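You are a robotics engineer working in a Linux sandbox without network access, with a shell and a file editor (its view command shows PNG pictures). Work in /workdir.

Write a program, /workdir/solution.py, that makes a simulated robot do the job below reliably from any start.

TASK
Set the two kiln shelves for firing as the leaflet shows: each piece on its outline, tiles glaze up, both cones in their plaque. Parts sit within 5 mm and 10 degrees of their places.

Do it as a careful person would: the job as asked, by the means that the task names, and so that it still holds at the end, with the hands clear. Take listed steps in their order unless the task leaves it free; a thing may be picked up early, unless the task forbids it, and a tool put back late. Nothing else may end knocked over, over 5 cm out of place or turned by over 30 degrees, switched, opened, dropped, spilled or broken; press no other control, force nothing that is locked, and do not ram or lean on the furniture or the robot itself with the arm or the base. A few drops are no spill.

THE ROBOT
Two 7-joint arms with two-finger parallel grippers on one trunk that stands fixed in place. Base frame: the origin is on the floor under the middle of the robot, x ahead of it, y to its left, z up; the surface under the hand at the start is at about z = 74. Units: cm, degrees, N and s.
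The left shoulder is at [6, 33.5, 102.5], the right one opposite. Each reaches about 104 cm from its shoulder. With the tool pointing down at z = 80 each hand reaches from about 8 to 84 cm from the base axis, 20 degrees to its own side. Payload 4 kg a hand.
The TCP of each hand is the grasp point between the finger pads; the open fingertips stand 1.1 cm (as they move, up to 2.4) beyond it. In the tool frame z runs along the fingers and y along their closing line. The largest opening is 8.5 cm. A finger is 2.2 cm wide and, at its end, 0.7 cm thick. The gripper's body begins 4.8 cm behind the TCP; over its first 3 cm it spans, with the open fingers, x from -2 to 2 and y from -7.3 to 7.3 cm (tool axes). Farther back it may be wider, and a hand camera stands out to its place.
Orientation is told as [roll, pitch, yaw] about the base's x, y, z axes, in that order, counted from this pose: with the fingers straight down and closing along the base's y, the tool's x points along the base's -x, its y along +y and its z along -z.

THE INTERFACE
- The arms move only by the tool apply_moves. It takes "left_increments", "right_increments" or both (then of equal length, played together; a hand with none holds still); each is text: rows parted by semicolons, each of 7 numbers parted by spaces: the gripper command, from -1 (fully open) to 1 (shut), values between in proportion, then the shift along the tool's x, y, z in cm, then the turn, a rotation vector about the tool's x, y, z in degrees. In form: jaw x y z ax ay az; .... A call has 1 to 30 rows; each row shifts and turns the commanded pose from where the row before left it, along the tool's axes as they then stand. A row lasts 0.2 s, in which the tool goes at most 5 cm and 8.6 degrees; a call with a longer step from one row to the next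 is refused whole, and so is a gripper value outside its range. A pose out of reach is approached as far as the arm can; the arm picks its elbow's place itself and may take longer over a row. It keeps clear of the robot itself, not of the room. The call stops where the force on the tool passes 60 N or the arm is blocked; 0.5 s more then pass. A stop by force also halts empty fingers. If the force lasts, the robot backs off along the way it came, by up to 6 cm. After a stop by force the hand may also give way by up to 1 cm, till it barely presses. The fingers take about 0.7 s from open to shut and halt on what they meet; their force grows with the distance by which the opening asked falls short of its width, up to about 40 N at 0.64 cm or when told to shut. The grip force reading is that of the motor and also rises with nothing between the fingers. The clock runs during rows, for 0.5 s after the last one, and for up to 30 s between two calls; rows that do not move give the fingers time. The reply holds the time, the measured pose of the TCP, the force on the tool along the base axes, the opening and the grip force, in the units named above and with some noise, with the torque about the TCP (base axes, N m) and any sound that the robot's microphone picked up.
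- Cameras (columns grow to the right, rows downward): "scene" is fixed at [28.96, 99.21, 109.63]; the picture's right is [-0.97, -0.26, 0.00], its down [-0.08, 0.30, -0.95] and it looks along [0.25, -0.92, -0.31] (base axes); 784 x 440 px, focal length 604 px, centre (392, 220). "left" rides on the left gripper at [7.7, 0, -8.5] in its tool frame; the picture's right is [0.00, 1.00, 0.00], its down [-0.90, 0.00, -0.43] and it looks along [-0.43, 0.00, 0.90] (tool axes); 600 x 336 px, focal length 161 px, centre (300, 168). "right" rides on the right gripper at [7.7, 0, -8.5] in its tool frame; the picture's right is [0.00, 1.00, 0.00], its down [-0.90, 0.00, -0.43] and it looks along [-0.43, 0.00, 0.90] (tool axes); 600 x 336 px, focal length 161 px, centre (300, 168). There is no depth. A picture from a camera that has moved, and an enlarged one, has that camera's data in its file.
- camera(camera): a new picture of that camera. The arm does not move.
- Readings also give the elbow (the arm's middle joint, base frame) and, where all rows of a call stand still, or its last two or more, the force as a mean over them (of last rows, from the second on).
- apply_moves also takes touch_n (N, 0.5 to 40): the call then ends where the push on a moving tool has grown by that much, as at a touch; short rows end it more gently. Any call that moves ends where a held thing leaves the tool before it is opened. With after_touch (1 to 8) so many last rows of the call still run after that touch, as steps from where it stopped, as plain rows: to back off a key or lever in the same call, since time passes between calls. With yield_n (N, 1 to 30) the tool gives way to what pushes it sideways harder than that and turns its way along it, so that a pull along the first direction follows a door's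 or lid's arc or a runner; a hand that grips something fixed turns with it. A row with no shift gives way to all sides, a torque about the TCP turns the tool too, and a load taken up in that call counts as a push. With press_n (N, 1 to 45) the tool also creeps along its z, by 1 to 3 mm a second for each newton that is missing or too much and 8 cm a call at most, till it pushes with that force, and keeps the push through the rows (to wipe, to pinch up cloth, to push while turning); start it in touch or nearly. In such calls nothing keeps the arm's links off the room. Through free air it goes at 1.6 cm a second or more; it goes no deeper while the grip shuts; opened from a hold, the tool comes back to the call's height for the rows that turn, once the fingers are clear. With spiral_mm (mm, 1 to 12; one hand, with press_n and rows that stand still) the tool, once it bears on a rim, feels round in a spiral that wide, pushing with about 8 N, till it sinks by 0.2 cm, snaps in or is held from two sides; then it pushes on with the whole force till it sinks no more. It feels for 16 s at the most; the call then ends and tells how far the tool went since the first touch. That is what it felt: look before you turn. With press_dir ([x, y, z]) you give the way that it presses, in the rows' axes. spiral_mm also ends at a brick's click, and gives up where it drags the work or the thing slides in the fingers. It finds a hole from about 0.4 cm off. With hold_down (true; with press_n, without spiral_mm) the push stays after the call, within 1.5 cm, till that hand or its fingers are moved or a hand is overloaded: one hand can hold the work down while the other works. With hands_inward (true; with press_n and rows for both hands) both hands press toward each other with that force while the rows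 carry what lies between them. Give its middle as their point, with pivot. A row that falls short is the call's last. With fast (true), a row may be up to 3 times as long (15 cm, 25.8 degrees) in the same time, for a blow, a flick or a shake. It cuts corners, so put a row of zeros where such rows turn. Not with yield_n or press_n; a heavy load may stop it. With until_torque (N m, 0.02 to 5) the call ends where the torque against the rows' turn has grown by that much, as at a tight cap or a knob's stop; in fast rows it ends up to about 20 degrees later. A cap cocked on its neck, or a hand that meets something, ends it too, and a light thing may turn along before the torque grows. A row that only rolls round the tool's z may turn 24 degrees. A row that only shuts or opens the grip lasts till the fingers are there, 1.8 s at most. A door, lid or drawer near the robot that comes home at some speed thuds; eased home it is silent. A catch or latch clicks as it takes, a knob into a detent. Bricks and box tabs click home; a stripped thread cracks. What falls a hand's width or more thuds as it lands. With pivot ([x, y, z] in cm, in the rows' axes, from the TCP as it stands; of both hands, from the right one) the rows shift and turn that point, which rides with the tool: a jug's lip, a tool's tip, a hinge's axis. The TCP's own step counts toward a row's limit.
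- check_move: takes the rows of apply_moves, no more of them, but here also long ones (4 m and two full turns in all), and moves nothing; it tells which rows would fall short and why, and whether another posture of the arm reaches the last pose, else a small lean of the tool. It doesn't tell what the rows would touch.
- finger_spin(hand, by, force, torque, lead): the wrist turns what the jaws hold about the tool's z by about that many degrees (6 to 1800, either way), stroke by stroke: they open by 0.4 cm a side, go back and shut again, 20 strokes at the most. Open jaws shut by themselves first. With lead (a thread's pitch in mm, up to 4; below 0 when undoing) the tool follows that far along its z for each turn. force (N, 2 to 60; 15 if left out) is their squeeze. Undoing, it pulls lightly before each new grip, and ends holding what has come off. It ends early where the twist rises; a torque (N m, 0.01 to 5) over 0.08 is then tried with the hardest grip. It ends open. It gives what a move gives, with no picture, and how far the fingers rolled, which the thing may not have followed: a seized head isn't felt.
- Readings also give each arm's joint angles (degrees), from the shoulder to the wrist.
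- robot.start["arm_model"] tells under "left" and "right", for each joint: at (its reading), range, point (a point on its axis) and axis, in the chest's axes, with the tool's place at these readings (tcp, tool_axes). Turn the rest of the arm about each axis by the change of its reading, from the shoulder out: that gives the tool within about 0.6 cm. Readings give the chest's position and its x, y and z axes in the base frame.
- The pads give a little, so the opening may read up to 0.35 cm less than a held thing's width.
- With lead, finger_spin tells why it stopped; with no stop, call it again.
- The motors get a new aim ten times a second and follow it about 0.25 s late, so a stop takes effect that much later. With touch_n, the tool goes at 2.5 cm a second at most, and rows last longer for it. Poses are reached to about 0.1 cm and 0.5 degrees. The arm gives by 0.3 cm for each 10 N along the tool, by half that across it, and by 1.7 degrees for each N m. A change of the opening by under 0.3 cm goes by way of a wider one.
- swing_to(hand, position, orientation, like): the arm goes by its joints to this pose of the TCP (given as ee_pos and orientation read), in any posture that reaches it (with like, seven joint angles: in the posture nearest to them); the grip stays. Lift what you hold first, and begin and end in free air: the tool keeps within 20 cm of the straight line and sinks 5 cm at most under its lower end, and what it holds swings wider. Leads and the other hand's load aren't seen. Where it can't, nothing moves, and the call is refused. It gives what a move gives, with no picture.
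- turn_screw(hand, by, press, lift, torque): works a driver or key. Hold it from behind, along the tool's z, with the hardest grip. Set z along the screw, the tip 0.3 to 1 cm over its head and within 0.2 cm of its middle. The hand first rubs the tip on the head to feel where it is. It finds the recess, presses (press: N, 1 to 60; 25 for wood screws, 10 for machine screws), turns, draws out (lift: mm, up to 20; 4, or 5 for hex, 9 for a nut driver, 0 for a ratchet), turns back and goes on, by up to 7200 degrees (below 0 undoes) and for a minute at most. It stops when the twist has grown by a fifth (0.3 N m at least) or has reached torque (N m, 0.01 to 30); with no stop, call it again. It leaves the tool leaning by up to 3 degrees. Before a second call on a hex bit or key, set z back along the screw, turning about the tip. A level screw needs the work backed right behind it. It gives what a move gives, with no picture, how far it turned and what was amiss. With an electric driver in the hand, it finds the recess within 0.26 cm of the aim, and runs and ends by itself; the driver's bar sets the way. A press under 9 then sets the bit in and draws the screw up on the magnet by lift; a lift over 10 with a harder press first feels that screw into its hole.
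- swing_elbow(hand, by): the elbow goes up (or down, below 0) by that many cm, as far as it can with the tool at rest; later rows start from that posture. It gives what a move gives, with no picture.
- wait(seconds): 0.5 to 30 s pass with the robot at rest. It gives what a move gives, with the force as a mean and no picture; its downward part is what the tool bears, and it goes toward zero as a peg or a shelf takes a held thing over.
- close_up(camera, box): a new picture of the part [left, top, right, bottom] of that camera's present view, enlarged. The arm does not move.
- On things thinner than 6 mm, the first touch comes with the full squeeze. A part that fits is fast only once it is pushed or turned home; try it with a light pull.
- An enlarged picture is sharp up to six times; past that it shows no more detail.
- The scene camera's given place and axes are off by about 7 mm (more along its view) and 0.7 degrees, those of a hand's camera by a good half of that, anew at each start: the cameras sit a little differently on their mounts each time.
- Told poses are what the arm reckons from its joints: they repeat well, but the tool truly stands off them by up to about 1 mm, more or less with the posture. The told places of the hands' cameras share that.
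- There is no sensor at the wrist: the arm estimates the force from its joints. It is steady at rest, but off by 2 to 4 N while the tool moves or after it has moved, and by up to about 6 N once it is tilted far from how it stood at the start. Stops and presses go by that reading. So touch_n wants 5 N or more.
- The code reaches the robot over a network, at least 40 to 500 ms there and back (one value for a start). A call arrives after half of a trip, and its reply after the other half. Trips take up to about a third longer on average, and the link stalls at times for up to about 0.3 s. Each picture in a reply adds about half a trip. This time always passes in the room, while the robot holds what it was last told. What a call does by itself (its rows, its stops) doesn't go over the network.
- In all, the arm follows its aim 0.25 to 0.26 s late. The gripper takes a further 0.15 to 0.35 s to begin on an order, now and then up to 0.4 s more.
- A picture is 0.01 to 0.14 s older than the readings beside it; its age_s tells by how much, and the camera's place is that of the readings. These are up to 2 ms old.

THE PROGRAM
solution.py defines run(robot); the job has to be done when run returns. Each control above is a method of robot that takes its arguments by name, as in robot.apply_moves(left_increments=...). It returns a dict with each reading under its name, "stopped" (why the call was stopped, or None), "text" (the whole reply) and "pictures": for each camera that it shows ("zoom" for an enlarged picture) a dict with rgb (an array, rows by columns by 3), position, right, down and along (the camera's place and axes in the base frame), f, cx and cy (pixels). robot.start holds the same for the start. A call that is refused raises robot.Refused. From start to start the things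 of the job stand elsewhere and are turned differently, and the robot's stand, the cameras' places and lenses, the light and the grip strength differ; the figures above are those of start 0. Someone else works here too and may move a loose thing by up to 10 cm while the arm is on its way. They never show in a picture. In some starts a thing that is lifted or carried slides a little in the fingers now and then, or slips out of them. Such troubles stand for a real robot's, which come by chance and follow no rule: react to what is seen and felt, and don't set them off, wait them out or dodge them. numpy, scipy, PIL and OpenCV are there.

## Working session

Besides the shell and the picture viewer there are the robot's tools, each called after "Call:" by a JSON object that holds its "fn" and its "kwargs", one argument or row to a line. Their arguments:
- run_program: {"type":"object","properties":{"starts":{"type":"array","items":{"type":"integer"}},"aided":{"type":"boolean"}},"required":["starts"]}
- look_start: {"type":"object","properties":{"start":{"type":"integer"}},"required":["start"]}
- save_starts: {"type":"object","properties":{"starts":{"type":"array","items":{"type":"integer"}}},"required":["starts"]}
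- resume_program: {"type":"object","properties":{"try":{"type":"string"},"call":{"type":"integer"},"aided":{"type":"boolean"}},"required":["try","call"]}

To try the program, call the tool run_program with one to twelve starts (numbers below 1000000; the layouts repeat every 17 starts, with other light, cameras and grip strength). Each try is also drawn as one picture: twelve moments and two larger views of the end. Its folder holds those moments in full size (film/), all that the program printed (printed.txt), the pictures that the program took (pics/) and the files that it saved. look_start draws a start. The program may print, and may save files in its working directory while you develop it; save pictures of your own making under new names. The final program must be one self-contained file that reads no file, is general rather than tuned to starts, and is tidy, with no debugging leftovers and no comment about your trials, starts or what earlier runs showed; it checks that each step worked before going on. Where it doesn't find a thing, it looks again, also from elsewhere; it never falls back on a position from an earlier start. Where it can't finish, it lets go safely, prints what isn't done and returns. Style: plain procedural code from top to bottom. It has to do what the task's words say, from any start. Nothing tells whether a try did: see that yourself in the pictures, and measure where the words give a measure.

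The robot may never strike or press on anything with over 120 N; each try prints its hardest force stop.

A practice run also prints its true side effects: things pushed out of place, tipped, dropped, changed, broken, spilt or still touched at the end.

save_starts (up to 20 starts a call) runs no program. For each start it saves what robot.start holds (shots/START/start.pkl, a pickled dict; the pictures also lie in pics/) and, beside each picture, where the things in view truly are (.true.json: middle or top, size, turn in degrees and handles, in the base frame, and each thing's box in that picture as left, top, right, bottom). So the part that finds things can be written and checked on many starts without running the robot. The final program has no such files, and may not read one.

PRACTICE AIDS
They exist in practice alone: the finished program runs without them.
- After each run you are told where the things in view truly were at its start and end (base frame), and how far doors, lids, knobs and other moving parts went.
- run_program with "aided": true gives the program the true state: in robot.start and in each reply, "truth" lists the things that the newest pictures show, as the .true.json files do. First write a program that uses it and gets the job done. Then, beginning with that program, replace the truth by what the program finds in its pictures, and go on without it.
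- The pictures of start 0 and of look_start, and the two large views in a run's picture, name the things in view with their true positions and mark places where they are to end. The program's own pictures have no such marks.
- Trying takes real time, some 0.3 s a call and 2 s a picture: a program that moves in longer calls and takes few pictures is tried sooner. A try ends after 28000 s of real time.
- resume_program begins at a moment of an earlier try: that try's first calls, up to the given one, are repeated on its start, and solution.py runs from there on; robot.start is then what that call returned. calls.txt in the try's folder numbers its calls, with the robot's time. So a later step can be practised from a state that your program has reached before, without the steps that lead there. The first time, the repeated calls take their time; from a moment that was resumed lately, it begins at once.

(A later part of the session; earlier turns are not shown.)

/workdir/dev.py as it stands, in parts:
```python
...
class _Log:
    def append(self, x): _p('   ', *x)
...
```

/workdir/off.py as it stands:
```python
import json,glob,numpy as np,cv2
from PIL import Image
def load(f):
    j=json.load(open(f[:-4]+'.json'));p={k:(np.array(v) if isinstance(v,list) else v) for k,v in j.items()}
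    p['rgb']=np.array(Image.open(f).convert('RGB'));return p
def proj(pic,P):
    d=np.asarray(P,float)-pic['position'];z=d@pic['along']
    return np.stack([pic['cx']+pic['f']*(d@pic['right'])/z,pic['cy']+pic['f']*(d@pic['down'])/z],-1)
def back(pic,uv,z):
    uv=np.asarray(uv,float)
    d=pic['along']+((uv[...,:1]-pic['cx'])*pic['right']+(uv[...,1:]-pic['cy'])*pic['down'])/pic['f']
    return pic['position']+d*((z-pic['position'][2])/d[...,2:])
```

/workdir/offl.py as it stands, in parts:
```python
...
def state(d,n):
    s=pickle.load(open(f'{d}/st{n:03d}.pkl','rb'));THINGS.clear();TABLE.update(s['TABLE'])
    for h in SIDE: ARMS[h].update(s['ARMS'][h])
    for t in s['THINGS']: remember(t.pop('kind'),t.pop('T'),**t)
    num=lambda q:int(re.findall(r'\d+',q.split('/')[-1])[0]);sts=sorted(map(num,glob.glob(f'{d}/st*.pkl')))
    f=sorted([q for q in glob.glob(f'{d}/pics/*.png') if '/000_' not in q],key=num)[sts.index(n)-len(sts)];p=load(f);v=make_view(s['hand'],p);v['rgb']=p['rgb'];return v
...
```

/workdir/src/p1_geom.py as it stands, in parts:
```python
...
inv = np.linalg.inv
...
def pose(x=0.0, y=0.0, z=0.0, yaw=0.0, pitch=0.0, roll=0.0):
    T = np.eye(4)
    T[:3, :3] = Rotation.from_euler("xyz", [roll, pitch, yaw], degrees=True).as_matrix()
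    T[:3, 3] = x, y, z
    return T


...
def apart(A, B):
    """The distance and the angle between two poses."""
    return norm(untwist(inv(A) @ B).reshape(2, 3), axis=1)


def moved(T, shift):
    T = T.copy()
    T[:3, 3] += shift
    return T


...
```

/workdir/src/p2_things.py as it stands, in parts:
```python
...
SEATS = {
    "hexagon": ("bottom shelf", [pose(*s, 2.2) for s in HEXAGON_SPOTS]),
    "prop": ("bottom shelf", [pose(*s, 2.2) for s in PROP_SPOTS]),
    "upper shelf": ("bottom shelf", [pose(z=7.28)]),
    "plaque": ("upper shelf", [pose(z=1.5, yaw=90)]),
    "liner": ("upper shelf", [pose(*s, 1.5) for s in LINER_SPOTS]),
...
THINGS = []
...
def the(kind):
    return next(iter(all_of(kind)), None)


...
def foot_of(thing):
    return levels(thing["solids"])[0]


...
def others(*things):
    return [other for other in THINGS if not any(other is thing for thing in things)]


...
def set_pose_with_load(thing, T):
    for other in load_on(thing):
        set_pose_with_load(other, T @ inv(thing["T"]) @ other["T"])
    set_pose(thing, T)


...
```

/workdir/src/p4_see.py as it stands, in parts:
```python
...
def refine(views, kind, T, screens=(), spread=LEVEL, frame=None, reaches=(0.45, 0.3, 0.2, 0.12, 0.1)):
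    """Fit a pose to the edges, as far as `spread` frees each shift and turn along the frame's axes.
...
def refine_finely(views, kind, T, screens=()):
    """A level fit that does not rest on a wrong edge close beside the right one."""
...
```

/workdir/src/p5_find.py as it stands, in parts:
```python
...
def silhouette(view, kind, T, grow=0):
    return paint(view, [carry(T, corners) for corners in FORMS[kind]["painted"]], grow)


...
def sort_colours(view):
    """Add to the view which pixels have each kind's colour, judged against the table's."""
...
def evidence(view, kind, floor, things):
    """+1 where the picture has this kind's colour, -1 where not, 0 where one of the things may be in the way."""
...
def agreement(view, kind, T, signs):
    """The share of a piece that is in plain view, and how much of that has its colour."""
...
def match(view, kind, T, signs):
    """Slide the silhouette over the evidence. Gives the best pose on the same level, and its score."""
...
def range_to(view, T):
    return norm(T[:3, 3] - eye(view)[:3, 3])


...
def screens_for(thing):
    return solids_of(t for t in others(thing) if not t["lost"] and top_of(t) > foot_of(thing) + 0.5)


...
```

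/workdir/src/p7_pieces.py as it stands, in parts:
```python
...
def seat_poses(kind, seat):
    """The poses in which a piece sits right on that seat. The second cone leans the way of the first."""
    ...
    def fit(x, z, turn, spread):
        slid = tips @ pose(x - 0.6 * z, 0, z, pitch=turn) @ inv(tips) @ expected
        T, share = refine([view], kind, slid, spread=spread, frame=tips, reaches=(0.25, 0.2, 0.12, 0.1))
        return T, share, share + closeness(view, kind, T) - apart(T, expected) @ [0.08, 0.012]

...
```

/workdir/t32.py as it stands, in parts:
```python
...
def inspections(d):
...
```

```bash
cd /workdir; cat > t33.py <<'E'
from offl import *
from multiprocessing import Pool
from t32 import inspections
KINDS=('hexagon','prop','plaque','liner','oblong')
def one(d):
    rows=[]
    for k,ns in inspections(d):
        views=[state(d,n) for n in ns];name=SEATS[k][0];sh=the(name)
        for v in views: sort_colours(v)
        set_pose_with_load(sh,refine_finely(views,name,sh['T'],screens_for(sh))[0])
        for p in [p for p in THINGS if p['seat'] is not None and p['kind'] in KINDS and SEATS[p['kind']][0]==name]:
            kind,seat=p['kind'],p['seat'];N=min(seat_poses(kind,seat),key=lambda T:apart(T,p['T'])[1]);scr=screens_for(p)
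            off=lambda T:(inv(N)@T)[:2,3]
            signs=[evidence(v,kind,foot_of(p),others(p)) for v in views]
            def col(T):
                return sum(s[silhouette(v,kind,T)].sum()*(range_to(v,T)/v['f'])**2 for v,s in zip(views,signs))/2
            def rec(tag,fit): return (tag,off(fit[0]),fit[1],col(fit[0]),np.mean([agreement(v,kind,fit[0],s)[1] for v,s in zip(views,signs)]))
            c=[rec('old',refine_finely(views,kind,N,scr))]
            ms=[match(v,kind,N,s)[0] for v,s in zip(views,signs)]
            for M in ms+[moved(ms[0],(ms[1]-ms[0])[:3,3]/2)]:
                c.append(rec('raw',(M,0)));c.append(rec('match',refine(views,kind,M,scr,reaches=(0.25,0.2,0.12,0.1))))
            for x,y in product((-.8,-.4,0,.4,.8),repeat=2):
                c.append(rec('grid%d'%(max(abs(x),abs(y))/.4+.5),refine(views,kind,N@pose(x,y),scr,reaches=(0.25,0.2,0.12,0.1))))
            rows.append(dict(d=d[5:],n=ns[0],kind=kind,seat=seat,bel=off(p['T']),ref=rec('ref',refine_finely(views,kind,p['T'],scr)),c=c))
    return rows
if __name__=='__main__':
    rows=sum(Pool(4).map(one,sorted(sum((glob.glob(a) for a in sys.argv[1:]),[])),chunksize=1),[]);pickle.dump(rows,open('my/t33.pkl','wb'))
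E
nproc; time python3 t33.py 'runs/052_start*' 'runs/044_start*'
```

```text
2
real	2m4.788s
user	4m5.355s
sys	0m0.404s
```

```bash
cd /workdir && cat src/p7_pieces.py
```

```text
# ---------------------------------------------------------------- looking over the table

def survey_views(robot, shift):
    """Pictures of the whole table, from places that differ by the shift."""
    for hand, side in SIDE.items():
        for x, y, z, pitch in ((44, 13, 24, 5), (63, 13, 21, 38), (66, 42, 21, 38), (44, 42, 24, 5)):
            take_turn(robot, hand)
            goal = tool_pose(x + shift / 2, side * (y - shift), TABLE["z"] + z - shift / 3, 3 * shift * side, pitch)
            travel(robot, hand, goal, FULL_GAP) if THINGS else go(robot, hand, goal)
            yield look(robot, hand)


def view_pose(hand, target, distance, turn, pitch):
    """The tool pose from which the camera, turned that far from outward, has the target well in view."""
    T = tool_pose(0, 0, 0, bearing(target - shoulder(hand)) + turn, pitch)
    return moved(T, target - carry(T @ ARMS[hand]["camera"], [0, -0.2 * distance, distance]))


def nearer_hand(point):
    return min(SIDE, key=lambda hand: norm(point - shoulder(hand)))


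def watch(robot, hand, point, distance=21, turn=0):
    """Bring the camera over that point, as nearly so turned as the arm and the room allow."""
    goals = [(view_pose(hand, point, distance + farther, turn + aside, pitch),
              abs(aside) / 10 + abs(pitch - 12) / 8 + farther)
             for aside, pitch, farther in product((0, 45, -45, 90, -90), (0, 12, 25, 40), (0, 6))]
    goal = min(goals, key=lambda g: g[1] + way_cost(hand, [g[0], g[0]], FULL_GAP))[0]
    take_turn(robot, hand)
    return travel(robot, hand, goal, FULL_GAP)


def shelf_views(robot, hand, shelf):
    """Enlarged pictures of the shelf from several sides."""
    take_turn(robot, hand)
    for turn, pitch, distance in ((-95, 12, 24), (0, 20, 29), (0, 0, 18), (95, 12, 22)):
        goal = view_pose(hand, shelf["T"][:3, 3] + 2 * UP, distance, turn, pitch)
        if strain(hand, goal) < np.inf and travel(robot, hand, goal, FULL_GAP):
            yield look_closely(robot, hand, shelf["solids"])


def calibrate(robot):
    """Learn from the nearest shelf how each camera sits on its hand, so that both see the table at one level."""
    sights, heights = [], []
    for hand in SIDE:
        shelf = min(shelves(), key=lambda s: norm(s["T"][:3, 3] - shoulder(hand)))
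        views = list(shelf_views(robot, hand, shelf))
        if len(views) < 3 or not fit_mount(views, shelf, height_spread=1):
            return False
        sights.append((views, shelf))
        heights.append(foot_of(shelf) - STAND_HEIGHT * (shelf["kind"] == "upper shelf"))
    TABLE["z"] = np.mean(heights)
    for shelf, height in zip(shelves(), (0, STAND_HEIGHT)):
        set_pose(shelf, moved(shelf["T"], (TABLE["z"] + height - foot_of(shelf)) * UP))
    return all(fit_mount(views, shelf, height_spread=0) for views, shelf in sights)


def survey(robot):
    """Find the shelves, the leaflet and the pieces, and calibrate both cameras."""
    for shift in (0, 8, -8):
        views = [sort_colours(view) for view in survey_views(robot, shift)]
        forget(*THINGS)
        for kind, T in (("bottom shelf", find_shelf(views, "bottom shelf", TABLE["z"])),
                        ("leaflet", find_leaflet(views)),
                        ("upper shelf", find_shelf(views, "upper shelf", TABLE["z"] + STAND_HEIGHT))):
            if T is not None:
                remember(kind, T)
        if len(THINGS) == 3 and calibrate(robot):
            set_pose(the("leaflet"), refine(views, "leaflet", the("leaflet")["T"], reaches=(1.2, 0.8, 0.5, 0.3))[0])
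            remember("wall", pose(*the("leaflet")["T"][:3, 3]))
            remember("stand", moved(the("upper shelf")["T"], -STAND_HEIGHT * UP))
            for view in views:
                study(view)
            return True
    return False


def look_around(robot, spot, width):
    """Whole and enlarged pictures of a spot, from three sides."""
    hand, views, closes = nearer_hand(spot), [], []
    for side in (90, 180, 270):
        watch(robot, hand, spot + 9 * heading(bearing(spot - shoulder(hand)) + side))
        views.append(sort_colours(look(robot, hand)))
        closes.append(look_closely(robot, hand, [solid(rect(width, width, 0) + spot, spot + UP)]))
    return views, closes


def examine(robot, kind, spot):
    """If a piece of this kind lies at the spot, any way up, remember it and tell so."""
    found = fit_stray(*look_around(robot, spot, 14), kind, spot)
    if found:
        T, flat = found
        middle = middle_of(kind, T)
        forget(*(t for t in THINGS if t["kind"] in PIECES and norm(middle_of(t["kind"], t["T"]) - middle) < 0.9))
        forget(*[t for t in all_of(kind) if t["lost"]][:1])
        remember(kind, T, range=21, astray=not flat or tilt_of(T) > 1)
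    return bool(found)


def search(robot, kinds, shift):
    """Look over the table again until one more piece of these kinds is known."""
    def count():
        return sum(not piece["lost"] for kind in kinds for piece in all_of(kind))

    known = count()
    for view in survey_views(robot, shift):
        study(view)
        if count() > known or any(examine(robot, kind, spot) for kind in filter(missing, kinds)
                                  for spot in stray_spots(view, kind)[:2]):
            return
    seated = [piece for piece in all_of("hexagon") if piece["seat"] is not None]
    if "hexagon" in kinds and missing("hexagon") and seated:
        T = fit_stacked(look_around(robot, np.mean([piece["T"][:3, 3] for piece in seated], axis=0), 20)[1], seated)
        if T is not None:
            remember("hexagon", T, range=21, astray=True)


def recover(robot, kind, near):
    """Find a piece that has fallen or been pushed to somewhere near this point."""
    hand = nearer_hand(near)
    watch(robot, hand, near, 27)
    view = sort_colours(look(robot, hand))
    doubt_pieces(view)
    any(examine(robot, kind, spot) for spot in sorted(stray_spots(view, kind)[:3], key=lambda spot: norm(spot - near)))
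    study(view)
    if missing(kind):
        search(robot, [kind], 0)


def find_again(robot, shelf):
    """Find a shelf that may have been moved, from up to three sides."""
    kind, before, hand, views = shelf["kind"], shelf["T"], nearer_hand(shelf["T"][:3, 3]), []
    for turn, distance in ((0, 34), (60, 30), (-60, 30)):
        watch(robot, hand, before[:3, 3], distance, turn)
        views.append(sort_colours(look(robot, hand)))
        for T in (fit_shelf(views, kind, before, screens_for(shelf)), find_shelf(views, kind, before[2, 3])):
            if T is not None:
                set_pose_with_load(shelf, min(all_turns(kind, T), key=lambda P: apart(P, before)[1]))
                study(views[-1])
                shelf["lost"] = False
                return True
    return False


def shelves_in_place(robot):
    return all(find_again(robot, shelf) for shelf in shelves() if shelf["lost"])


# ---------------------------------------------------------------- picking and putting

def loose(kind):
    return [piece for piece in all_of(kind) if piece["seat"] is None and not piece["lost"] and not piece["astray"]]


def seat_poses(kind, seat):
    """The poses in which a piece sits right on that seat. The second cone leans the way of the first."""
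    T = the(SEATS[kind][0])["T"] @ SEATS[kind][1][seat]
    if kind != "cone":
        return all_turns(kind, T)
    first = [cone for cone in all_of(kind) if cone["seat"] not in (None, seat) and not cone["lost"]]
    return [P for P in (T, T @ pose(yaw=180)) if all(P[:3, 0] @ cone["T"][:3, 0] > 0 for cone in first)]


def sits(piece, seat, distance, angle):
    errors = [apart(piece["T"], T) for T in seat_poses(piece["kind"], seat)]
    return any(e[0] < distance and e[1] < angle for e in errors)


def holding(hand, grip):
    return -0.6 < ARMS[hand]["gap"] - grip["width"] < 0.4


def rise(robot, hand, by=HOVER):
    T = moved(ARMS[hand]["aim"], by * UP)
    return go(robot, hand, T, T)


def let_go(robot, hand, grip):
    """Ease the squeeze first, since the fingers spring wide from a hard one; then open and rise."""
    ARMS[hand]["load"] = []
    set_gap(robot, hand, ARMS[hand]["gap"] - 0.45)
    set_gap(robot, hand, grip["width"] + RELEASE)
    rise(robot, hand)


def confirm(robot, hand, piece):
    """Look at a piece under the hand. Gives it, measured anew, or one like it that lies there; else None."""
    kind, spot = piece["kind"], piece["T"]
    view = study(look(robot, hand))
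    there = [p for p in all_of(kind) if not p["lost"] and np.all(np.abs(p["T"] - spot)[:3, 3] < (1.7, 1.7, 0.5))]
    if there:
        close = look_closely(robot, hand, there[0]["solids"])
        if kind == "cone" and not there[0]["astray"]:
            fits = [refine([close], kind, there[0]["T"] @ pose(yaw=yaw), screens_for(there[0]))
                    for yaw in (0, 90, 180, 270)]
            LOG.append(("cone turns", [round(f[1], 2) for f in fits]))
            set_pose(there[0], max(fits, key=lambda fit: fit[1])[0])
        if measure(close, there[0]) or measure(view, there[0]):
            return there[0], view
    forget(*there, piece)
    return None, view


def pick(robot, plan, goals):
    """Look at the piece from close above and take it. Gives the plan by which it is held, or None."""
    for _ in range(4):
        hand = plan["hand"]
        take_turn(robot, hand)
        hover = moved(plan["piece"]["T"] @ plan["grip"]["G"], HOVER * UP)
        if not travel(robot, hand, hover, plan["grip"]["width"] + 1.4):
            return None
        piece = confirm(robot, hand, plan["piece"])[0]
        plan = piece and plan_move(piece, goals)
        if not plan or plan["blockers"] or any(shelf["lost"] for shelf in shelves()):
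            return None
        grip = plan["grip"]
        target = piece["T"] @ grip["G"]
        if plan["hand"] == hand and np.all(apart(moved(target, HOVER * UP), hover) < (1.5, 12)):
            break
    else:
        return None
    arm = ARMS[hand]
    arm["asked"] = grip["width"] + plan["opening"]
    over = moved(target, HOVER * UP)
    go(robot, hand, over, over, moved(target, 1.5 * UP), target, target, touch_n=10)
    if apart(arm["at"], target)[0] < 0.35:
        set_gap(robot, hand, grip["width"] - 1.2)
        if holding(hand, grip):
            forget(piece)
            arm["load"] = placed(inv(grip["G"]), FORMS[piece["kind"]]["solids"])
            return plan
    print(f"The {piece['kind']} was not where the fingers closed; looking again.")
    let_go(robot, hand, grip)
    forget(piece)
    recover(robot, piece["kind"], piece["T"][:3, 3])
    return None


def pose_in_hand(view, kind, G):
    """Where the held piece really is, given how it was last held; None if it is not seen in the fingers."""
    tips = ARMS[view["hand"]]["at"] @ pose(z=2)
    expected = ARMS[view["hand"]]["at"] @ inv(G)

    def fit(x, z, turn, spread):
        slid = tips @ pose(x - 0.6 * z, 0, z, pitch=turn) @ inv(tips) @ expected
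        T, share = refine([view], kind, slid, spread=spread, frame=tips, reaches=(0.25, 0.2, 0.12, 0.1))
        return T, share, share + closeness(view, kind, T) - apart(T, expected) @ [0.08, 0.012]

    T, share, score = fit(0, 0, 0, (0.4, 0.15, 0.05, 0.2, 0.3, 0.5))
    if score < 1.7:
        starts = [*product((0, 0.35, -0.35, 0.7, -0.7, 1.1), (0, 0.5, 1), (0, 5, -5, 14, -14))]
        if kind == "prop":
            starts += [(0.6 * z + x, z, turn) for x, z, turn in product((0, 0.4, -0.4), (1.4, 2, 2.6), (0, 8, -8))]
        slides = [fit(x, z, turn, (0.8, 0.15, 0.08, 0.3, 0.5 + abs(turn), 0.5)) for x, z, turn in starts]
        T, share, _ = max([(T, share, score + 0.25), *slides], key=lambda fit: fit[2])
        LOG.append(("gain", round(max(s[2] for s in slides) - score, 2)))
    LOG.append(("in hand " + kind, untwist(inv(tips) @ T @ inv(expected) @ tips).round(2), round(share, 2), round(score, 2)))
    return T if share > (0.7 if kind == "prop" else 0.4) else None


def line_up(robot, hand, kind, G, support, seat):
    """Steer the held piece to just over its seat, a pose on the support. Gives how it is held, or None."""
    arm, fine = ARMS[hand], support["kind"] == "plaque"
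    for _ in range(5):
        close = look_closely(robot, hand, placed(arm["at"], arm["load"]) + support["solids"] * fine)
        T = pose_in_hand(close, kind, G)
        if T is None:
            return None
        # The fingers centre a piece as they let go of it, and a small shift along them is half noise.
        x, y, _ = (T - arm["at"] @ inv(G))[:3, 3] @ arm["at"][:3, :3]
        T = moved(T, -arm["at"][:3, :3] @ [np.clip(x / 2, -0.1, 0.1), y, 0])
        G = inv(T) @ arm["at"]
        arm["load"] = placed(inv(G), FORMS[kind]["solids"])
        held = placed(arm["at"], arm["load"])
        if support["solids"] and not measure(close if fine else look(robot, hand), support, held):
            support["lost"] = True
            return None
        over = moved(support["T"] @ seat @ G, APPROACH * UP)
        if np.all(apart(over, arm["at"]) < (0.4, 4)):
            return G
        if not go(robot, hand, over, over):
            return None


def lower(robot, hand, target):
    """Lower the held piece gently, making good on the way what the arm is off. Tells how much too high it stops."""
    arm = ARMS[hand]
    if go(robot, hand, *[moved(target, 1.2 * UP)] * 2):
        arm["aim"] = arm["at"]
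        go(robot, hand, *(moved(target, height * UP) for height in (1.1, 0.5, 0.2, 0, 0)), touch_n=8)
    LOG.append(("lowered to", (ARMS[hand]["at"][:3, 3] - target[:3, 3]).round(2)))
    return arm["at"][2, 3] - target[2, 3]


def put(robot, plan, support=None):
    """Carry the held piece to its goal and set it down. Gives the piece, if it was let go there."""
    hand, kind, grip, G = plan["hand"], plan["piece"]["kind"], plan["grip"], plan["grip"]["G"]
    support = support or {"kind": "table", "T": np.eye(4), "solids": []}
    seat = inv(support["T"]) @ plan["goal"]
    for _ in range(3):
        arrived = travel(robot, hand, moved(support["T"] @ seat @ G, APPROACH * UP))
        G = line_up(robot, hand, kind, G, support, seat) if arrived and holding(hand, grip) else None
        if G is None or not holding(hand, grip):
            break
        if lower(robot, hand, support["T"] @ seat @ G) < 0.55:
            piece = remember(kind, support["T"] @ seat, range=np.inf, astray=tilt_of(seat) > 5)
            let_go(robot, hand, grip)
            return piece
    set_aside_held(robot, hand, grip, plan["piece"])


def set_aside_held(robot, hand, grip, piece):
    """Put what the hand holds down on the bare table, the way up that it lay; if it has slipped out, look for it."""
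    arm, kind, G = ARMS[hand], piece["kind"], grip["G"]
    goals = [(T, cost + put_cost(hand, piece, T, grip)) for T, cost in [*free_spots(piece), (piece["T"], 15)]]
    for goal, _ in sorted(goals, key=lambda goal: goal[1])[:6]:
        if not holding(hand, grip) or travel(robot, hand, moved(goal @ G, 2 * APPROACH * UP)):
            break
    near = arm["at"][:3, 3]
    if holding(hand, grip):
        drop = levels(placed(arm["at"], arm["load"]))[0] - floor_at(near)
        go(robot, hand, moved(arm["aim"], -drop * UP), pace=0.2, touch_n=8)
    else:
        print(f"The {kind} slipped out of the fingers; looking for it.")
        near = (near + piece["T"][:3, 3]) / 2
    let_go(robot, hand, grip)
    recover(robot, kind, np.r_[near[:2], TABLE["z"]])


def hand_over(robot, plan):
    """Pass the held piece to the other hand, which takes it from its upper side and sets it on the table."""
    giver, taker, given, taken, piece = (plan[key] for key in ("hand", "taker", "grip", "taken", "piece"))
    kind, G = piece["kind"], None
    if travel(robot, giver, meeting(giver, given, taken) @ given["G"]) and holding(giver, given):
        T = pose_in_hand(look_closely(robot, giver, placed(ARMS[giver]["at"], ARMS[giver]["load"])), kind, given["G"])
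        G = None if T is None else T @ taken["G"]
    if G is not None:
        lift_elbow(robot, taker)
        before = G @ pose(z=-HOVER)
        if travel(robot, taker, moved(before, [0, 8 * SIDE[taker], 0]), taken["width"] + 1) \
                and go(robot, taker, before, before) and go(robot, taker, G, G, touch_n=8):
            set_gap(robot, taker, taken["width"] - 1.2)
        if holding(taker, taken):
            ARMS[taker]["load"], ARMS[giver]["load"] = placed(inv(taken["G"]), FORMS[kind]["solids"]), []
            giver, taker, given, taken = taker, giver, taken, given
            piece = {**piece, "T": pose(*middle_of(kind, piece["T"])[:2], TABLE["z"] + 1)}
        set_gap(robot, taker, taken["width"] + 1)
        back = ARMS[taker]["aim"] @ pose(z=-HOVER)
        go(robot, taker, back, moved(back, [0, 8 * SIDE[taker], 0]), pace=0.5)
        park(robot, taker)
    set_aside_held(robot, giver, given, piece)


def tow(robot, piece, hand):
    """Look at the piece, set the fingers down on it or round it, and draw it along the table."""
    watch(robot, hand, piece["T"][:3, 3])
    piece = confirm(robot, hand, piece)[0]
    plan = piece and plan_tow(piece)
    if not plan or plan["blockers"]:
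        return
    hand, start, pull = plan["hand"], plan["start"], plan["pull"]
    arm = ARMS[hand]
    take_turn(robot, hand)
    if travel(robot, hand, moved(start, HOVER * UP), plan["gap"]) and go(robot, hand, start, start, touch_n=10):
        if plan["shut"]:
            set_gap(robot, hand, plan["shut"])
            go(robot, hand, moved(start, pull), touch_n=15)
            set_gap(robot, hand, plan["gap"])
        else:
            go(robot, hand, moved(start, -1.2 * UP), pace=0.1, touch_n=6)
            # The press builds up before the hand moves off.
            lengths = 0, 0, 0, 0, 0.3, 0.6, 1, 1.5, norm(pull)
            stops = [moved(arm["aim"], length * pull / norm(pull)) for length in lengths]
            go(robot, hand, *stops, pace=0.25, press_n=5, press_dir=(-start[2, :3]).tolist())
            arm["aim"] = arm["at"]
    rise(robot, hand)
    forget(piece)
    recover(robot, piece["kind"], plan["end"][:3, 3])


def clear_way(robot, plan, depth=0):
    blocker = plan["blockers"][0]
    return depth < 3 and shift_aside(robot, blocker, free_spots(blocker, plan["sites"]), depth + 1)


def shift_aside(robot, piece, goals, depth=0):
    """Move a loose piece to one of these goals on the table, or else tow it. Tells whether anything was tried."""
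    plan = plan_move(piece, goals)
    if not plan or plan["blockers"]:
        plan = min(filter(None, (plan, plan_tow(piece))), key=lambda p: (len(p["blockers"]), p["cost"]), default=None)
    if not plan:
        return False
    if plan["blockers"]:
        return clear_way(robot, plan, depth)
    if "pull" in plan:
        tow(robot, piece, plan["hand"])
        return True
    plan = pick(robot, plan, goals)
    if plan and "taker" in plan:
        hand_over(robot, plan)
    elif plan:
        piece = put(robot, plan)
        if piece:
            confirm(robot, plan["hand"], piece)
    return True


def relay(robot, piece, goals):
    """Bring a piece that no hand can take straight to its seat to a spot from where one can."""
    ways = [(hand, grip["G"], grip["cost"] + put_cost(hand, piece, goal, grip))
            for grip, hand, (goal, _) in product(grips(piece["kind"], "upright"), SIDE, goals) if grip["cost"] < 3]
    spots = [(T, cost + min(arm_cost(hand, T @ G) + onward for hand, G, onward in ways))
             for T, cost in free_spots(piece)]
    spots = [(T, cost) for T, cost in spots if cost < np.inf]
    return bool(spots) and shift_aside(robot, piece, spots)


def set_right(robot, piece):
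    """Put a fallen piece back on its feet, or else where that can be done. Tells whether anything was tried."""
    goals = free_spots(piece, posture="upright")
    plan = plan_move(piece, goals)
    if not plan or plan["blockers"]:
        goals = [(T, cost + min(grip_cost(piece, T), 60)) for T, cost in free_spots(piece)]
    return shift_aside(robot, piece, goals)


def check_seat(robot, hand, piece, seat):
    """Measure a piece against what it lies on, and give it the seat if it sits right."""
    piece, view = confirm(robot, hand, piece)
    if piece and measure(view, the(SEATS[piece["kind"]][0])):
        LOG.append(("seat", piece["kind"], seat, np.min([apart(piece["T"], T) for T in seat_poses(piece["kind"], seat)], axis=0).round(2)))
        tries = CHECKS[piece["kind"], seat] = CHECKS.get((piece["kind"], seat), 0) + 1
        if sits(piece, seat, min(0.27 + 0.04 * tries, 0.4), min(4 + tries, 7.5)):
            piece["seat"] = seat
        else:
            unseat(piece)
    if piece:
        piece["checked"] = True


def review(robot, piece, seat):
    """Go and see whether this piece sits right on that seat."""
    hand = nearer_hand(piece["T"][:3, 3])
    watch(robot, hand, piece["T"][:3, 3])
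    check_seat(robot, hand, piece, seat)


def plan_seat(kind, seat):
    """The goals of a seat, the pieces that may go there, and the best plan for it."""
    goals = [(T, 0) for T in seat_poses(kind, seat)]
    pieces = [p for p in loose(kind) if apart(p["T"], goals[0][0])[0] < 3] or loose(kind)
    return goals, pieces, best_plan(pieces, goals)


def fill_seat(robot, kind, seat):
    """One attempt at getting a piece onto this seat. Tells whether there was anything to try."""
    goals, pieces, plan = plan_seat(kind, seat)
    if sits(pieces[0], seat, 0.6, 10) and not pieces[0]["checked"]:
        review(robot, pieces[0], seat)
        return True
    if not plan:
        return any(relay(robot, piece, goals) for piece in pieces)
    if plan["blockers"]:
        return clear_way(robot, plan)
    plan = pick(robot, plan, goals)
    piece = plan and put(robot, plan, the(SEATS[kind][0]))
    if piece:
        check_seat(robot, plan["hand"], piece, seat)
    return True


def awkward(kind):
    """Whether the next piece of this kind cannot go straight to its seat."""
    plan = loose(kind) and empty_seats([kind]) and plan_seat(*empty_seats([kind])[0])[2]
    return not plan or bool(plan["blockers"])


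def fill_next(robot, kinds):
    """One attempt at one of the empty seats of these kinds. Tells whether there was anything to try."""
    return any(loose(kind) and fill_seat(robot, kind, seat) for kind, seat in empty_seats(sorted(kinds, key=awkward)))


def inspect(robot, shelf, kinds):
    """Look at a shelf from two sides. What does not sit right on it any more loses its seat."""
    hand, views = nearer_hand(shelf["T"][:3, 3]), []
    for turn in (-45, 45):
        watch(robot, hand, shelf["T"][:3, 3] + 3 * UP, 25, turn)
        study(look(robot, hand))
        views.append(look_closely(robot, hand, shelf["solids"] + solids_of(t for t in THINGS if t["kind"] in kinds)))
    set_pose_with_load(shelf, refine_finely(views, shelf["kind"], shelf["T"], screens_for(shelf))[0])
    for piece, seat in [(p, p["seat"]) for kind in kinds for p in all_of(kind) if p["seat"] is not None]:
        T, share = refine_finely(views, piece["kind"], piece["T"], screens_for(piece))
        set_pose(piece, T)
        LOG.append(("inspect", piece["kind"], seat, round(share, 2), piece["lost"], np.min([apart(T, P) for P in seat_poses(piece["kind"], seat)], axis=0).round(2)))
        least_share, distance = (0.4, 0.4) if piece["inspected"] else (0.65, 0.3)
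        piece["inspected"] = True
        if share < least_share or piece["lost"] or not sits(piece, seat, distance, 7.5):
            unseat(piece)
```

```bash
cd /workdir && cat t33.py; ls my/t33.pkl; wc -l src/*.py
```

```text
from offl import *
from multiprocessing import Pool
from t32 import inspections
KINDS=('hexagon','prop','plaque','liner','oblong')
def one(d):
    rows=[]
    for k,ns in inspections(d):
        views=[state(d,n) for n in ns];name=SEATS[k][0];sh=the(name)
        for v in views: sort_colours(v)
        set_pose_with_load(sh,refine_finely(views,name,sh['T'],screens_for(sh))[0])
        for p in [p for p in THINGS if p['seat'] is not None and p['kind'] in KINDS and SEATS[p['kind']][0]==name]:
            kind,seat=p['kind'],p['seat'];N=min(seat_poses(kind,seat),key=lambda T:apart(T,p['T'])[1]);scr=screens_for(p)
            off=lambda T:(inv(N)@T)[:2,3]
            signs=[evidence(v,kind,foot_of(p),others(p)) for v in views]
            def col(T):
                return sum(s[silhouette(v,kind,T)].sum()*(range_to(v,T)/v['f'])**2 for v,s in zip(views,signs))/2
            def rec(tag,fit): return (tag,off(fit[0]),fit[1],col(fit[0]),np.mean([agreement(v,kind,fit[0],s)[1] for v,s in zip(views,signs)]))
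            c=[rec('old',refine_finely(views,kind,N,scr))]
            ms=[match(v,kind,N,s)[0] for v,s in zip(views,signs)]
            for M in ms+[moved(ms[0],(ms[1]-ms[0])[:3,3]/2)]:
                c.append(rec('raw',(M,0)));c.append(rec('match',refine(views,kind,M,scr,reaches=(0.25,0.2,0.12,0.1))))
            for x,y in product((-.8,-.4,0,.4,.8),repeat=2):
                c.append(rec('grid%d'%(max(abs(x),abs(y))/.4+.5),refine(views,kind,N@pose(x,y),scr,reaches=(0.25,0.2,0.12,0.1))))
            rows.append(dict(d=d[5:],n=ns[0],kind=kind,seat=seat,bel=off(p['T']),ref=rec('ref',refine_finely(views,kind,p['T'],scr)),c=c))
    return rows
if __name__=='__main__':
    rows=sum(Pool(4).map(one,sorted(sum((glob.glob(a) for a in sys.argv[1:]),[])),chunksize=1),[]);pickle.dump(rows,open('my/t33.pkl','wb'))
my/t33.pkl
  135 src/p1_geom.py
  230 src/p2_things.py
  184 src/p3_move.py
  187 src/p4_see.py
  253 src/p5_find.py
  107 src/p5_stray.py
  263 src/p6_plan.py
  500 src/p7_pieces.py
  180 src/p8_shelf.py
   36 src/p9_run.py
 2075 total
```

```bash
cd /workdir && cat src/p4_see.py; sed -n 1,140p src/p5_find.py
```

```text
# ---------------------------------------------------------------- pictures, and fitting forms to their edges

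def make_view(hand, picture):
    arm, told = ARMS[hand], np.eye(4)
    axes = np.c_[picture["right"], picture["down"], picture["along"]]
    told[:3] = np.c_[Rotation.from_matrix(axes).as_matrix(), picture["position"]]
    arm["at"] = told @ inv(arm.setdefault("camera", inv(arm["at"]) @ told))
    hands = [s for a in ARMS.values() for s in hand_at(a["at"], a["gap"])[:-1 if a is arm else None]]
    return {"hand": hand, "told": told, "hands": hands, "f": picture["f"],
            "centre": np.array([picture["cx"], picture["cy"]]) - 0.5,
            "image": cv2.GaussianBlur(np.asarray(picture["rgb"], np.float32), (0, 0), 0.9)}


def look(robot, hand):
    return make_view(hand, robot.camera(camera=hand)["pictures"][hand])


def look_closely(robot, hand, solids):
    """An enlarged picture of these solids."""
    whole = {**ARMS[hand]["first view"], "told": ARMS[hand]["at"] @ ARMS[hand]["camera"]}
    size = np.array(whole["image"].shape[1::-1])
    uv = project(whole, np.vstack([s["corners"] for s in solids])).clip(0, size)
    half = size / 2 * np.clip(((np.ptp(uv, axis=0) + 30) / size).max(), 0.3, 1)
    middle = np.clip((uv.min(axis=0) + uv.max(axis=0)) / 2, half, size - half)
    box = [int(round(v)) for v in (*(middle - half), *(middle + half))]
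    return make_view(hand, robot.close_up(camera=hand, box=box)["pictures"]["zoom"])


def eye(view):
    return view["told"] @ ARMS[view["hand"]]["mount"]


def project(view, points):
    local = carry(inv(eye(view)), points)
    return view["centre"] + view["f"] * local[..., :2] / np.maximum(local[..., 2:], 0.1)


def cast(view, pixel, z):
    """Where the ray through this pixel meets the level z."""
    E = eye(view)
    ray = E[:3, :3] @ np.r_[(pixel - view["centre"]) / view["f"], 1]
    return E[:3, 3] + ray * (z - E[2, 3]) / min(ray[2], -0.02)


def sample(image, pixels):
    flat = pixels.reshape(-1, pixels.shape[-2], 2).astype(np.float32)
    values = cv2.remap(image, flat, None, cv2.INTER_LINEAR, borderMode=cv2.BORDER_REPLICATE)
    return values.reshape(pixels.shape[:-1] + image.shape[2:])


def hidden(origin, points, solids, grow):
    """Which points lie behind the solids, grown by that much, as seen from the origin."""
    planes = np.vstack([s["planes"] for s in solids])
    firsts = np.cumsum([0] + [len(s["planes"]) for s in solids[:-1]])
    rate = (points - origin) @ planes[:, :3].T
    t = (grow - planes[:, :3] @ origin - planes[:, 3]) / np.where(np.abs(rate) < 1e-9, 1e-9, rate)
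    enter = np.maximum.reduceat(np.where(rate < 0, t, 0), firsts, axis=1)
    leave = np.minimum.reduceat(np.where(rate >= 0, t, 1), firsts, axis=1)
    return (np.maximum(enter, 0) < np.minimum(leave, 1)).any(axis=1)


def in_sight(view, points, screens=()):
    uv = project(view, points)
    inside = np.all((uv > 6) & (uv < np.array(view["image"].shape[1::-1]) - 7), axis=1)
    return inside & ~hidden(eye(view)[:3, 3], points, [*view["hands"], *screens], 0.08)


def find_edges(view, form, T, reach, screens=()):
    """For each visible edge point, the strongest edge or drawn line within `reach` cm across it."""
    points, origin = carry(T, form["points"]), eye(view)[:3, 3]
    tested = np.where(form["sort"][:, None] == "bevel", 2 * points - origin, points)
    seen = in_sight(view, points, screens) & ~hidden(origin, tested, placed(T, form["opaque"]), -0.01)
    if seen.sum() < 3:
        return None
    points = points[seen]
    uv = project(view, points)
    way = project(view, points + 0.01 * form["ways"][seen] @ T[:3, :3].T) - uv
    normal = way[:, ::-1] * [1, -1] / np.maximum(norm(way, axis=1, keepdims=True), 1e-9)
    scale = carry(inv(eye(view)), points)[:, 2] / view["f"]
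    span = np.maximum(reach / scale, 1.5)
    steps = np.arange(-np.ceil(span.max()) - 2, np.ceil(span.max()) + 2.1, 0.5)
    profile = sample(view["image"], uv[:, None] + normal[:, None] * steps[:, None])
    change, sort = profile[:, 4:-2] - profile[:, 2:-4], form["sort"][seen, None]
    edge_on = np.abs(((project(view, points + 0.7 * T[:3, 2]) - uv) * normal).sum(axis=1, keepdims=True)) < 2.5
    right_way = sort != np.where(change.sum(axis=2) > 0, "foot", "rim")
    step = norm(change, axis=2) * (edge_on | (T[2, 2] < 0.8) | right_way)
    line = (profile[:, 6:] + profile[:, :-6] - 2 * profile[:, 3:-3]).mean(axis=2)
    response = np.where(sort == "line", line, step)
    offsets, inner = steps[4:-4], response[:, 1:-1]
    peaks = (inner >= response[:, :-2]) & (inner > response[:, 2:]) & (np.abs(offsets) <= span[:, None])
    merit = peaks * np.sqrt(np.maximum(inner, 0)) * np.exp(-(offsets / span[:, None]) ** 2)
    best = merit.argmax(axis=1)
    a, b, c = (response[np.arange(len(best)), best + k] for k in range(3))
    offset = offsets[best] + 0.25 * np.clip((a - c) / np.minimum(a - 2 * b + c, -1e-6), -1, 1)
    return {"view": view, "points": form["points"][seen], "pixels": uv + normal * offset[:, None],
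            "normal": normal * scale[:, None], "weight": (merit.max(axis=1) > 0) * np.clip((b - 2) / 10, 0, 1)}


def misses(found, T):
    """How far, in cm, the form's edges at this pose lie from those found."""
    return np.concatenate([((project(e["view"], carry(T, e["points"])) - e["pixels"]) * e["normal"]).sum(axis=1)
                           for e in found])


def solve(residuals, weight, x, spread, noise):
    """Robust least squares, each unknown drawn toward zero according to its spread."""
    free = np.flatnonzero(spread)
    prior = 1 / np.asarray(spread, float)[free] ** 2
    for _ in range(2):
        r = residuals(x)
        J = np.array([(residuals(x + 0.01 * np.eye(len(x))[k]) - r) / 0.01 for k in free]).T
        w = weight / (1 + (r / noise) ** 2) / 0.1 ** 2
        x[free] -= np.linalg.solve(J.T @ (J * w[:, None]) + np.diag(prior), J.T @ (w * r) + prior * x[free])
    return x


LEVEL = (1, 1, 0, 0, 0, 15)


def refine(views, kind, T, screens=(), spread=LEVEL, frame=None, reaches=(0.45, 0.3, 0.2, 0.12, 0.1)):
    """Fit a pose to the edges, as far as `spread` frees each shift and turn along the frame's axes.

    Returns it with the share of the visible edge points that agree."""
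    frame = pose(*T[:3, 3]) if frame is None else frame
    start, x = inv(frame) @ T, np.zeros(6)
    for reach in reaches:
        found = [e for e in (find_edges(v, FORMS[kind], frame @ twist(x) @ start, reach, screens) for v in views) if e]
        if sum(len(e["weight"]) for e in found) < 12:
            return T, 0.0
        weight = np.concatenate([e["weight"] for e in found])
        x = solve(lambda y: misses(found, frame @ twist(y) @ start), weight, x, spread, reach / 2)
    T = frame @ twist(x) @ start
    allowed = np.maximum(0.075, 0.7 * np.concatenate([norm(e["normal"], axis=1) for e in found]))
    return T, np.mean((np.abs(misses(found, T)) < allowed) & (weight > 0.25))


def closeness(view, kind, T):
    """How exactly the form's edges at this pose lie on those of the picture, from 0 to 1."""
    edges = find_edges(view, FORMS[kind], T, 0.1)
    return np.mean((edges["weight"] > 0.25) / (1 + (misses([edges], T) / 0.04) ** 2)) if edges else 0.0


def refine_widely(views, kind, T, spread, screens=()):
    """The best of the fits begun at this pose and round about it."""
    best = T, 0.0
    for x, y in product((0, 1.1, -1.1), repeat=2):
        fit = refine(views, kind, T @ pose(x, y), screens, spread, reaches=(1, 0.7, 0.4, 0.2, 0.1))
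        best = max(best, fit, key=lambda fit: fit[1])
        if best[1] > 0.88:
            break
    return best


def refine_finely(views, kind, T, screens=()):
    """A level fit that does not rest on a wrong edge close beside the right one."""
    best = refine(views, kind, T, screens)
    turn = np.degrees(0.2 / radius_of(kind))
    for _ in range(2):
        around = best[0]
        for x, y, yaw in np.vstack([np.eye(3), -np.eye(3)]) * [0.2, 0.2, turn] if 0.3 < best[1] < 0.96 else ():
            fit = refine(views, kind, around @ pose(x, y, 0, yaw), screens, reaches=(0.12, 0.1, 0.1))
            best = fit if fit[1] > best[1] + 0.01 else best
        if best[0] is around:
            break
    return best


def fit_mount(views, shelf, height_spread):
    """Fit how the camera really sits on its hand, and the shelf's pose. Tells whether all the views then agree."""
    arm, kind, start, x = ARMS[views[0]["hand"]], shelf["kind"], shelf["T"], np.zeros(10)

    def apply(y):
        arm["mount"] = twist(y[:6])
        return start @ pose(*y[6:])

    poses = [refine_widely([view], kind, apply(x), (1, 1, 1, 1, 1, 3))[0] for view in views]
    for reach, noise in ((0.15, 2), (0.3, 0.15), (0.2, 0.1), (0.12, 0.06), (0.1, 0.05)):
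        found = [e for e in (find_edges(view, FORMS[kind], T, reach) for view, T in zip(views, poses)) if e]
        weight = np.concatenate([e["weight"] for e in found])
        x = solve(lambda y: misses(found, apply(y)), weight, x, [0.5] * 3 + [0.6] * 3 + [5, 5, height_spread, 5], noise)
        poses = [apply(x)] * len(views)
    set_pose(shelf, poses[0])
    fits = [refine([view], kind, shelf["T"]) for view in views]
    LOG.append(("mount", x.round(2), [(apart(T, shelf["T"])[0].round(2), share.round(2)) for T, share in fits]))
    return all(share > 0.7 and apart(T, shelf["T"])[0] < 0.25 for T, share in fits)


# ---------------------------------------------------------------- finding things

def paint(view, corner_sets, grow=0):
    """The pixels covered by the convex hulls of these sets of corners."""
    mask = np.zeros(view["image"].shape[:2], np.uint8)
    back = inv(eye(view))
    for corners in corner_sets:
        local = carry(back, corners)
        ahead, behind = local[local[:, 2] > 0.5], local[local[:, 2] <= 0.5, None]
        if len(ahead):
            cuts = ahead + (behind - ahead) * (0.5 - ahead[:, 2:]) / (behind - ahead)[..., 2:]
            local = np.vstack([ahead, cuts.reshape(-1, 3)])
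            uv = view["centre"] + view["f"] * local[:, :2] / local[:, 2:]
            cv2.fillConvexPoly(mask, cv2.convexHull(np.int32(uv * 8)), 255, cv2.LINE_AA, 3)
    return cv2.dilate(mask, np.ones((2 * grow + 1,) * 2, np.uint8)) > 250


def cover(view, solids, grow=0):
    return paint(view, [s["corners"] for s in solids], grow)


def silhouette(view, kind, T, grow=0):
    return paint(view, [carry(T, corners) for corners in FORMS[kind]["painted"]], grow)


def shelves():
    return all_of("bottom shelf") + all_of("upper shelf")


def sort_colours(view):
    """Add to the view which pixels have each kind's colour, judged against the table's."""
    spots = np.array(list(product(range(30, 78, 2), range(-50, 51, 2), [TABLE["z"]])))
    spots = spots[in_sight(view, spots, solids_of(THINGS))]
    if len(spots) > 10:
        TABLE[view["hand"]] = np.median(sample(view["image"], project(view, spots)), axis=0)
    ratio = (view["image"] + 4) / (TABLE[view["hand"]] + 4)
    grey = ratio.mean(axis=2)
    red, blue, light = (ratio[..., 0] - ratio[..., 1]) / grey, (ratio[..., 2] - ratio[..., 1]) / grey, np.log(grey)
    hue, strength = np.degrees(np.arctan2(-blue, red)), np.hypot(red, blue)
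    lit = ratio.max(axis=2) > 0.4
    warm = lit & (strength > 0.24)
    pale = (light > 0.2) & (strength < 0.35) & (light + 2 * (red - blue) > 0.5)
    pink = (light > np.where(red > 0.11, -0.45, 0.1)) & (strength < 0.3) & (red > 0.05) & (red + blue > -0.01)
    for shelf in shelves():
        top = paint(view, [shelf["solids"][0]["corners"][:4]], 2)
        bare = top & pale & ~cover(view, solids_of(t for t in THINGS if t["kind"] in PIECES))
        if bare.sum() > 50:
            pink &= ~top | (red + blue > np.median((red + blue)[bare]) + 0.045)
    masks = {"hexagon": pink, "prop": warm & (hue > 58) & (hue < 90), "cone": warm & (hue > 27) & (hue < 52),
             "plaque": warm & (hue > 10) & (hue < 30), "liner": lit & (blue > 0.2) & (red > 0.05),
             "oblong": (light > 0.1) & (red < -0.05) & (blue < -0.05), "pale": pale,
             "table": (strength < np.where(light < -0.6, 0.25, 0.15)) & ~pale & (light > -1.6)}
    view["colours"] = {name: cv2.medianBlur(mask.astype(np.uint8), 3) > 0 for name, mask in masks.items()}
    hands = cover(view, view["hands"], 2) | (cover(view, view["hands"], 14) & (light < -1.3))
    view["blind"] = np.pad(hands[1:-1, 1:-1], 1, constant_values=True)
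    return view


def best_rectangle(views, z, length, width):
    """The pose of the pale rectangle that stands out best on the level z."""
    xs, ys = np.arange(20, 98, 0.5), np.arange(-65, 65, 0.5)
    grid = np.stack(np.meshgrid(xs, ys, [z], indexing="ij"), axis=-1)[:, :, 0]
    votes = [sample(np.float32((2 * v["colours"]["pale"] - 1) * ~v["blind"]), project(v, grid)) for v in views]
    plan = np.sum(votes, axis=0) / np.maximum(np.abs(votes).sum(axis=0), 1)
    offsets = np.dstack(np.mgrid[-50:51, -50:51]) * 0.5
    fits = []
    for angle in range(0, 180, 3):
        u, v = offsets @ heading(angle)[:2], offsets @ heading(angle + 90)[:2]
        out = np.maximum(np.abs(u) - length / 2, np.abs(v) - width / 2)
        inside, around = (out < 0) & (out > -3), (out > 0) & (out < 2)
        score = cv2.filter2D(plan, -1, inside / inside.sum() - around / around.sum(), borderType=cv2.BORDER_CONSTANT)
        i, k = np.unravel_index(score.argmax(), score.shape)
        fits.append((pose(xs[i], ys[k], z, angle), score[i, k]))
    return max(fits, key=lambda fit: fit[1])[0]


def fit_shelf(views, kind, T, screens=()):
    """A shelf's pose near this one and on the same level, if its edges and outlines are there; else None."""
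    fits = [refine_widely([v], kind, T, (1, 1, 0.5, 0, 0, 10), screens) for v in views
            if in_sight(v, carry(T, FORMS[kind]["points"])).mean() > 0.6]
    found, share = max(fits, key=lambda fit: fit[1], default=(T, 0))
    return moved(found, (T[2, 3] - found[2, 3]) * UP) if share > 0.45 else None


def find_shelf(views, kind, foot):
    """The pose of a shelf whose underside is at that level, or None."""
    length, width, height = FORMS[kind]["size"]
    return fit_shelf(views, kind, moved(best_rectangle(views, foot + height, length, width), -height * UP))


def find_leaflet(views):
    """The pose at which the card's edges stand out best against the table, or None."""
    form, spots, fits = FORMS["leaflet"], np.array(list(product(range(66, 96), range(-28, 29), [TABLE["z"]]))), []
    inward = 0.8 * np.cross([-0.87, 0, 0.5], form["ways"])
    lights = [np.where(view["blind"], np.nan, np.log(view["image"].mean(axis=2) + 4)) for view in views]
    for yaw in range(-14, 15, 2):
        sides = [spots[:, None] + carry(pose(yaw=yaw), form["points"] + way * inward) for way in (1, -1)]
        contrast = [np.subtract(*(sample(light, project(view, side)) for side in sides))
                    for view, light in zip(views, lights)]
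        score = np.nansum(np.clip(np.hstack(contrast) / 0.4, -1, 1), axis=1) / len(inward)
        fits.append((pose(*spots[score.argmax()], yaw), score.max()))
    T, score = max(fits, key=lambda fit: fit[1])
    LOG.append(("leaflet", score))
    return T if score > 0.9 else None


def floor_at(point, headroom=np.inf):
    """The level of what a piece would lie on here, leaving out a shelf that is farther than that above the point."""
    tops = [top_of(s) for s in shelves()
            if np.all(np.abs(carry(inv(s["T"]), point)[:2]) < np.array(FORMS[s["kind"]]["size"][:2]) / 2)]
    return max([TABLE["z"], *(top for top in tops if top < point[2] + headroom)])


def floors():
    return [TABLE["z"], *(top_of(shelf) for shelf in shelves())]


def laid_flat(kind, T):
    """The pose in which a piece would come to rest from this one, with no other piece in its way."""
    middle, rest = middle_of(kind, T), resting(kind, posture_of(kind, T))
    return pose(*middle[:2], floor_at(middle, 0), bearing((T @ inv(rest))[:, 0])) @ rest


def patches(mask):
    """The area and the middle of each patch in the mask."""
    solid_part = cv2.morphologyEx(np.uint8(mask), cv2.MORPH_OPEN, np.ones((3, 3), np.uint8))
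    _, _, sizes, middles = cv2.connectedComponentsWithStats(solid_part)
    return list(zip(sizes[1:, 4], middles[1:]))


def evidence(view, kind, floor, things):
    """+1 where the picture has this kind's colour, -1 where not, 0 where one of the things may be in the way."""
    tall = [t for t in things if top_of(t) > floor + 0.5]
    alike = [t for t in tall if t["kind"] == kind or t["kind"] not in PIECES or t["astray"]]
    sides = cover(view, solids_of(shelves()), 2) & ~paint(view, [s["solids"][0]["corners"][:4] for s in shelves()])
    unclear = view["blind"] | cover(view, solids_of(alike), 2) | sides
    return np.where(view["colours"][kind], 1, -1 * ~cover(view, solids_of(tall), 1)).astype(np.float32) * ~unclear


def agreement(view, kind, T, signs):
```

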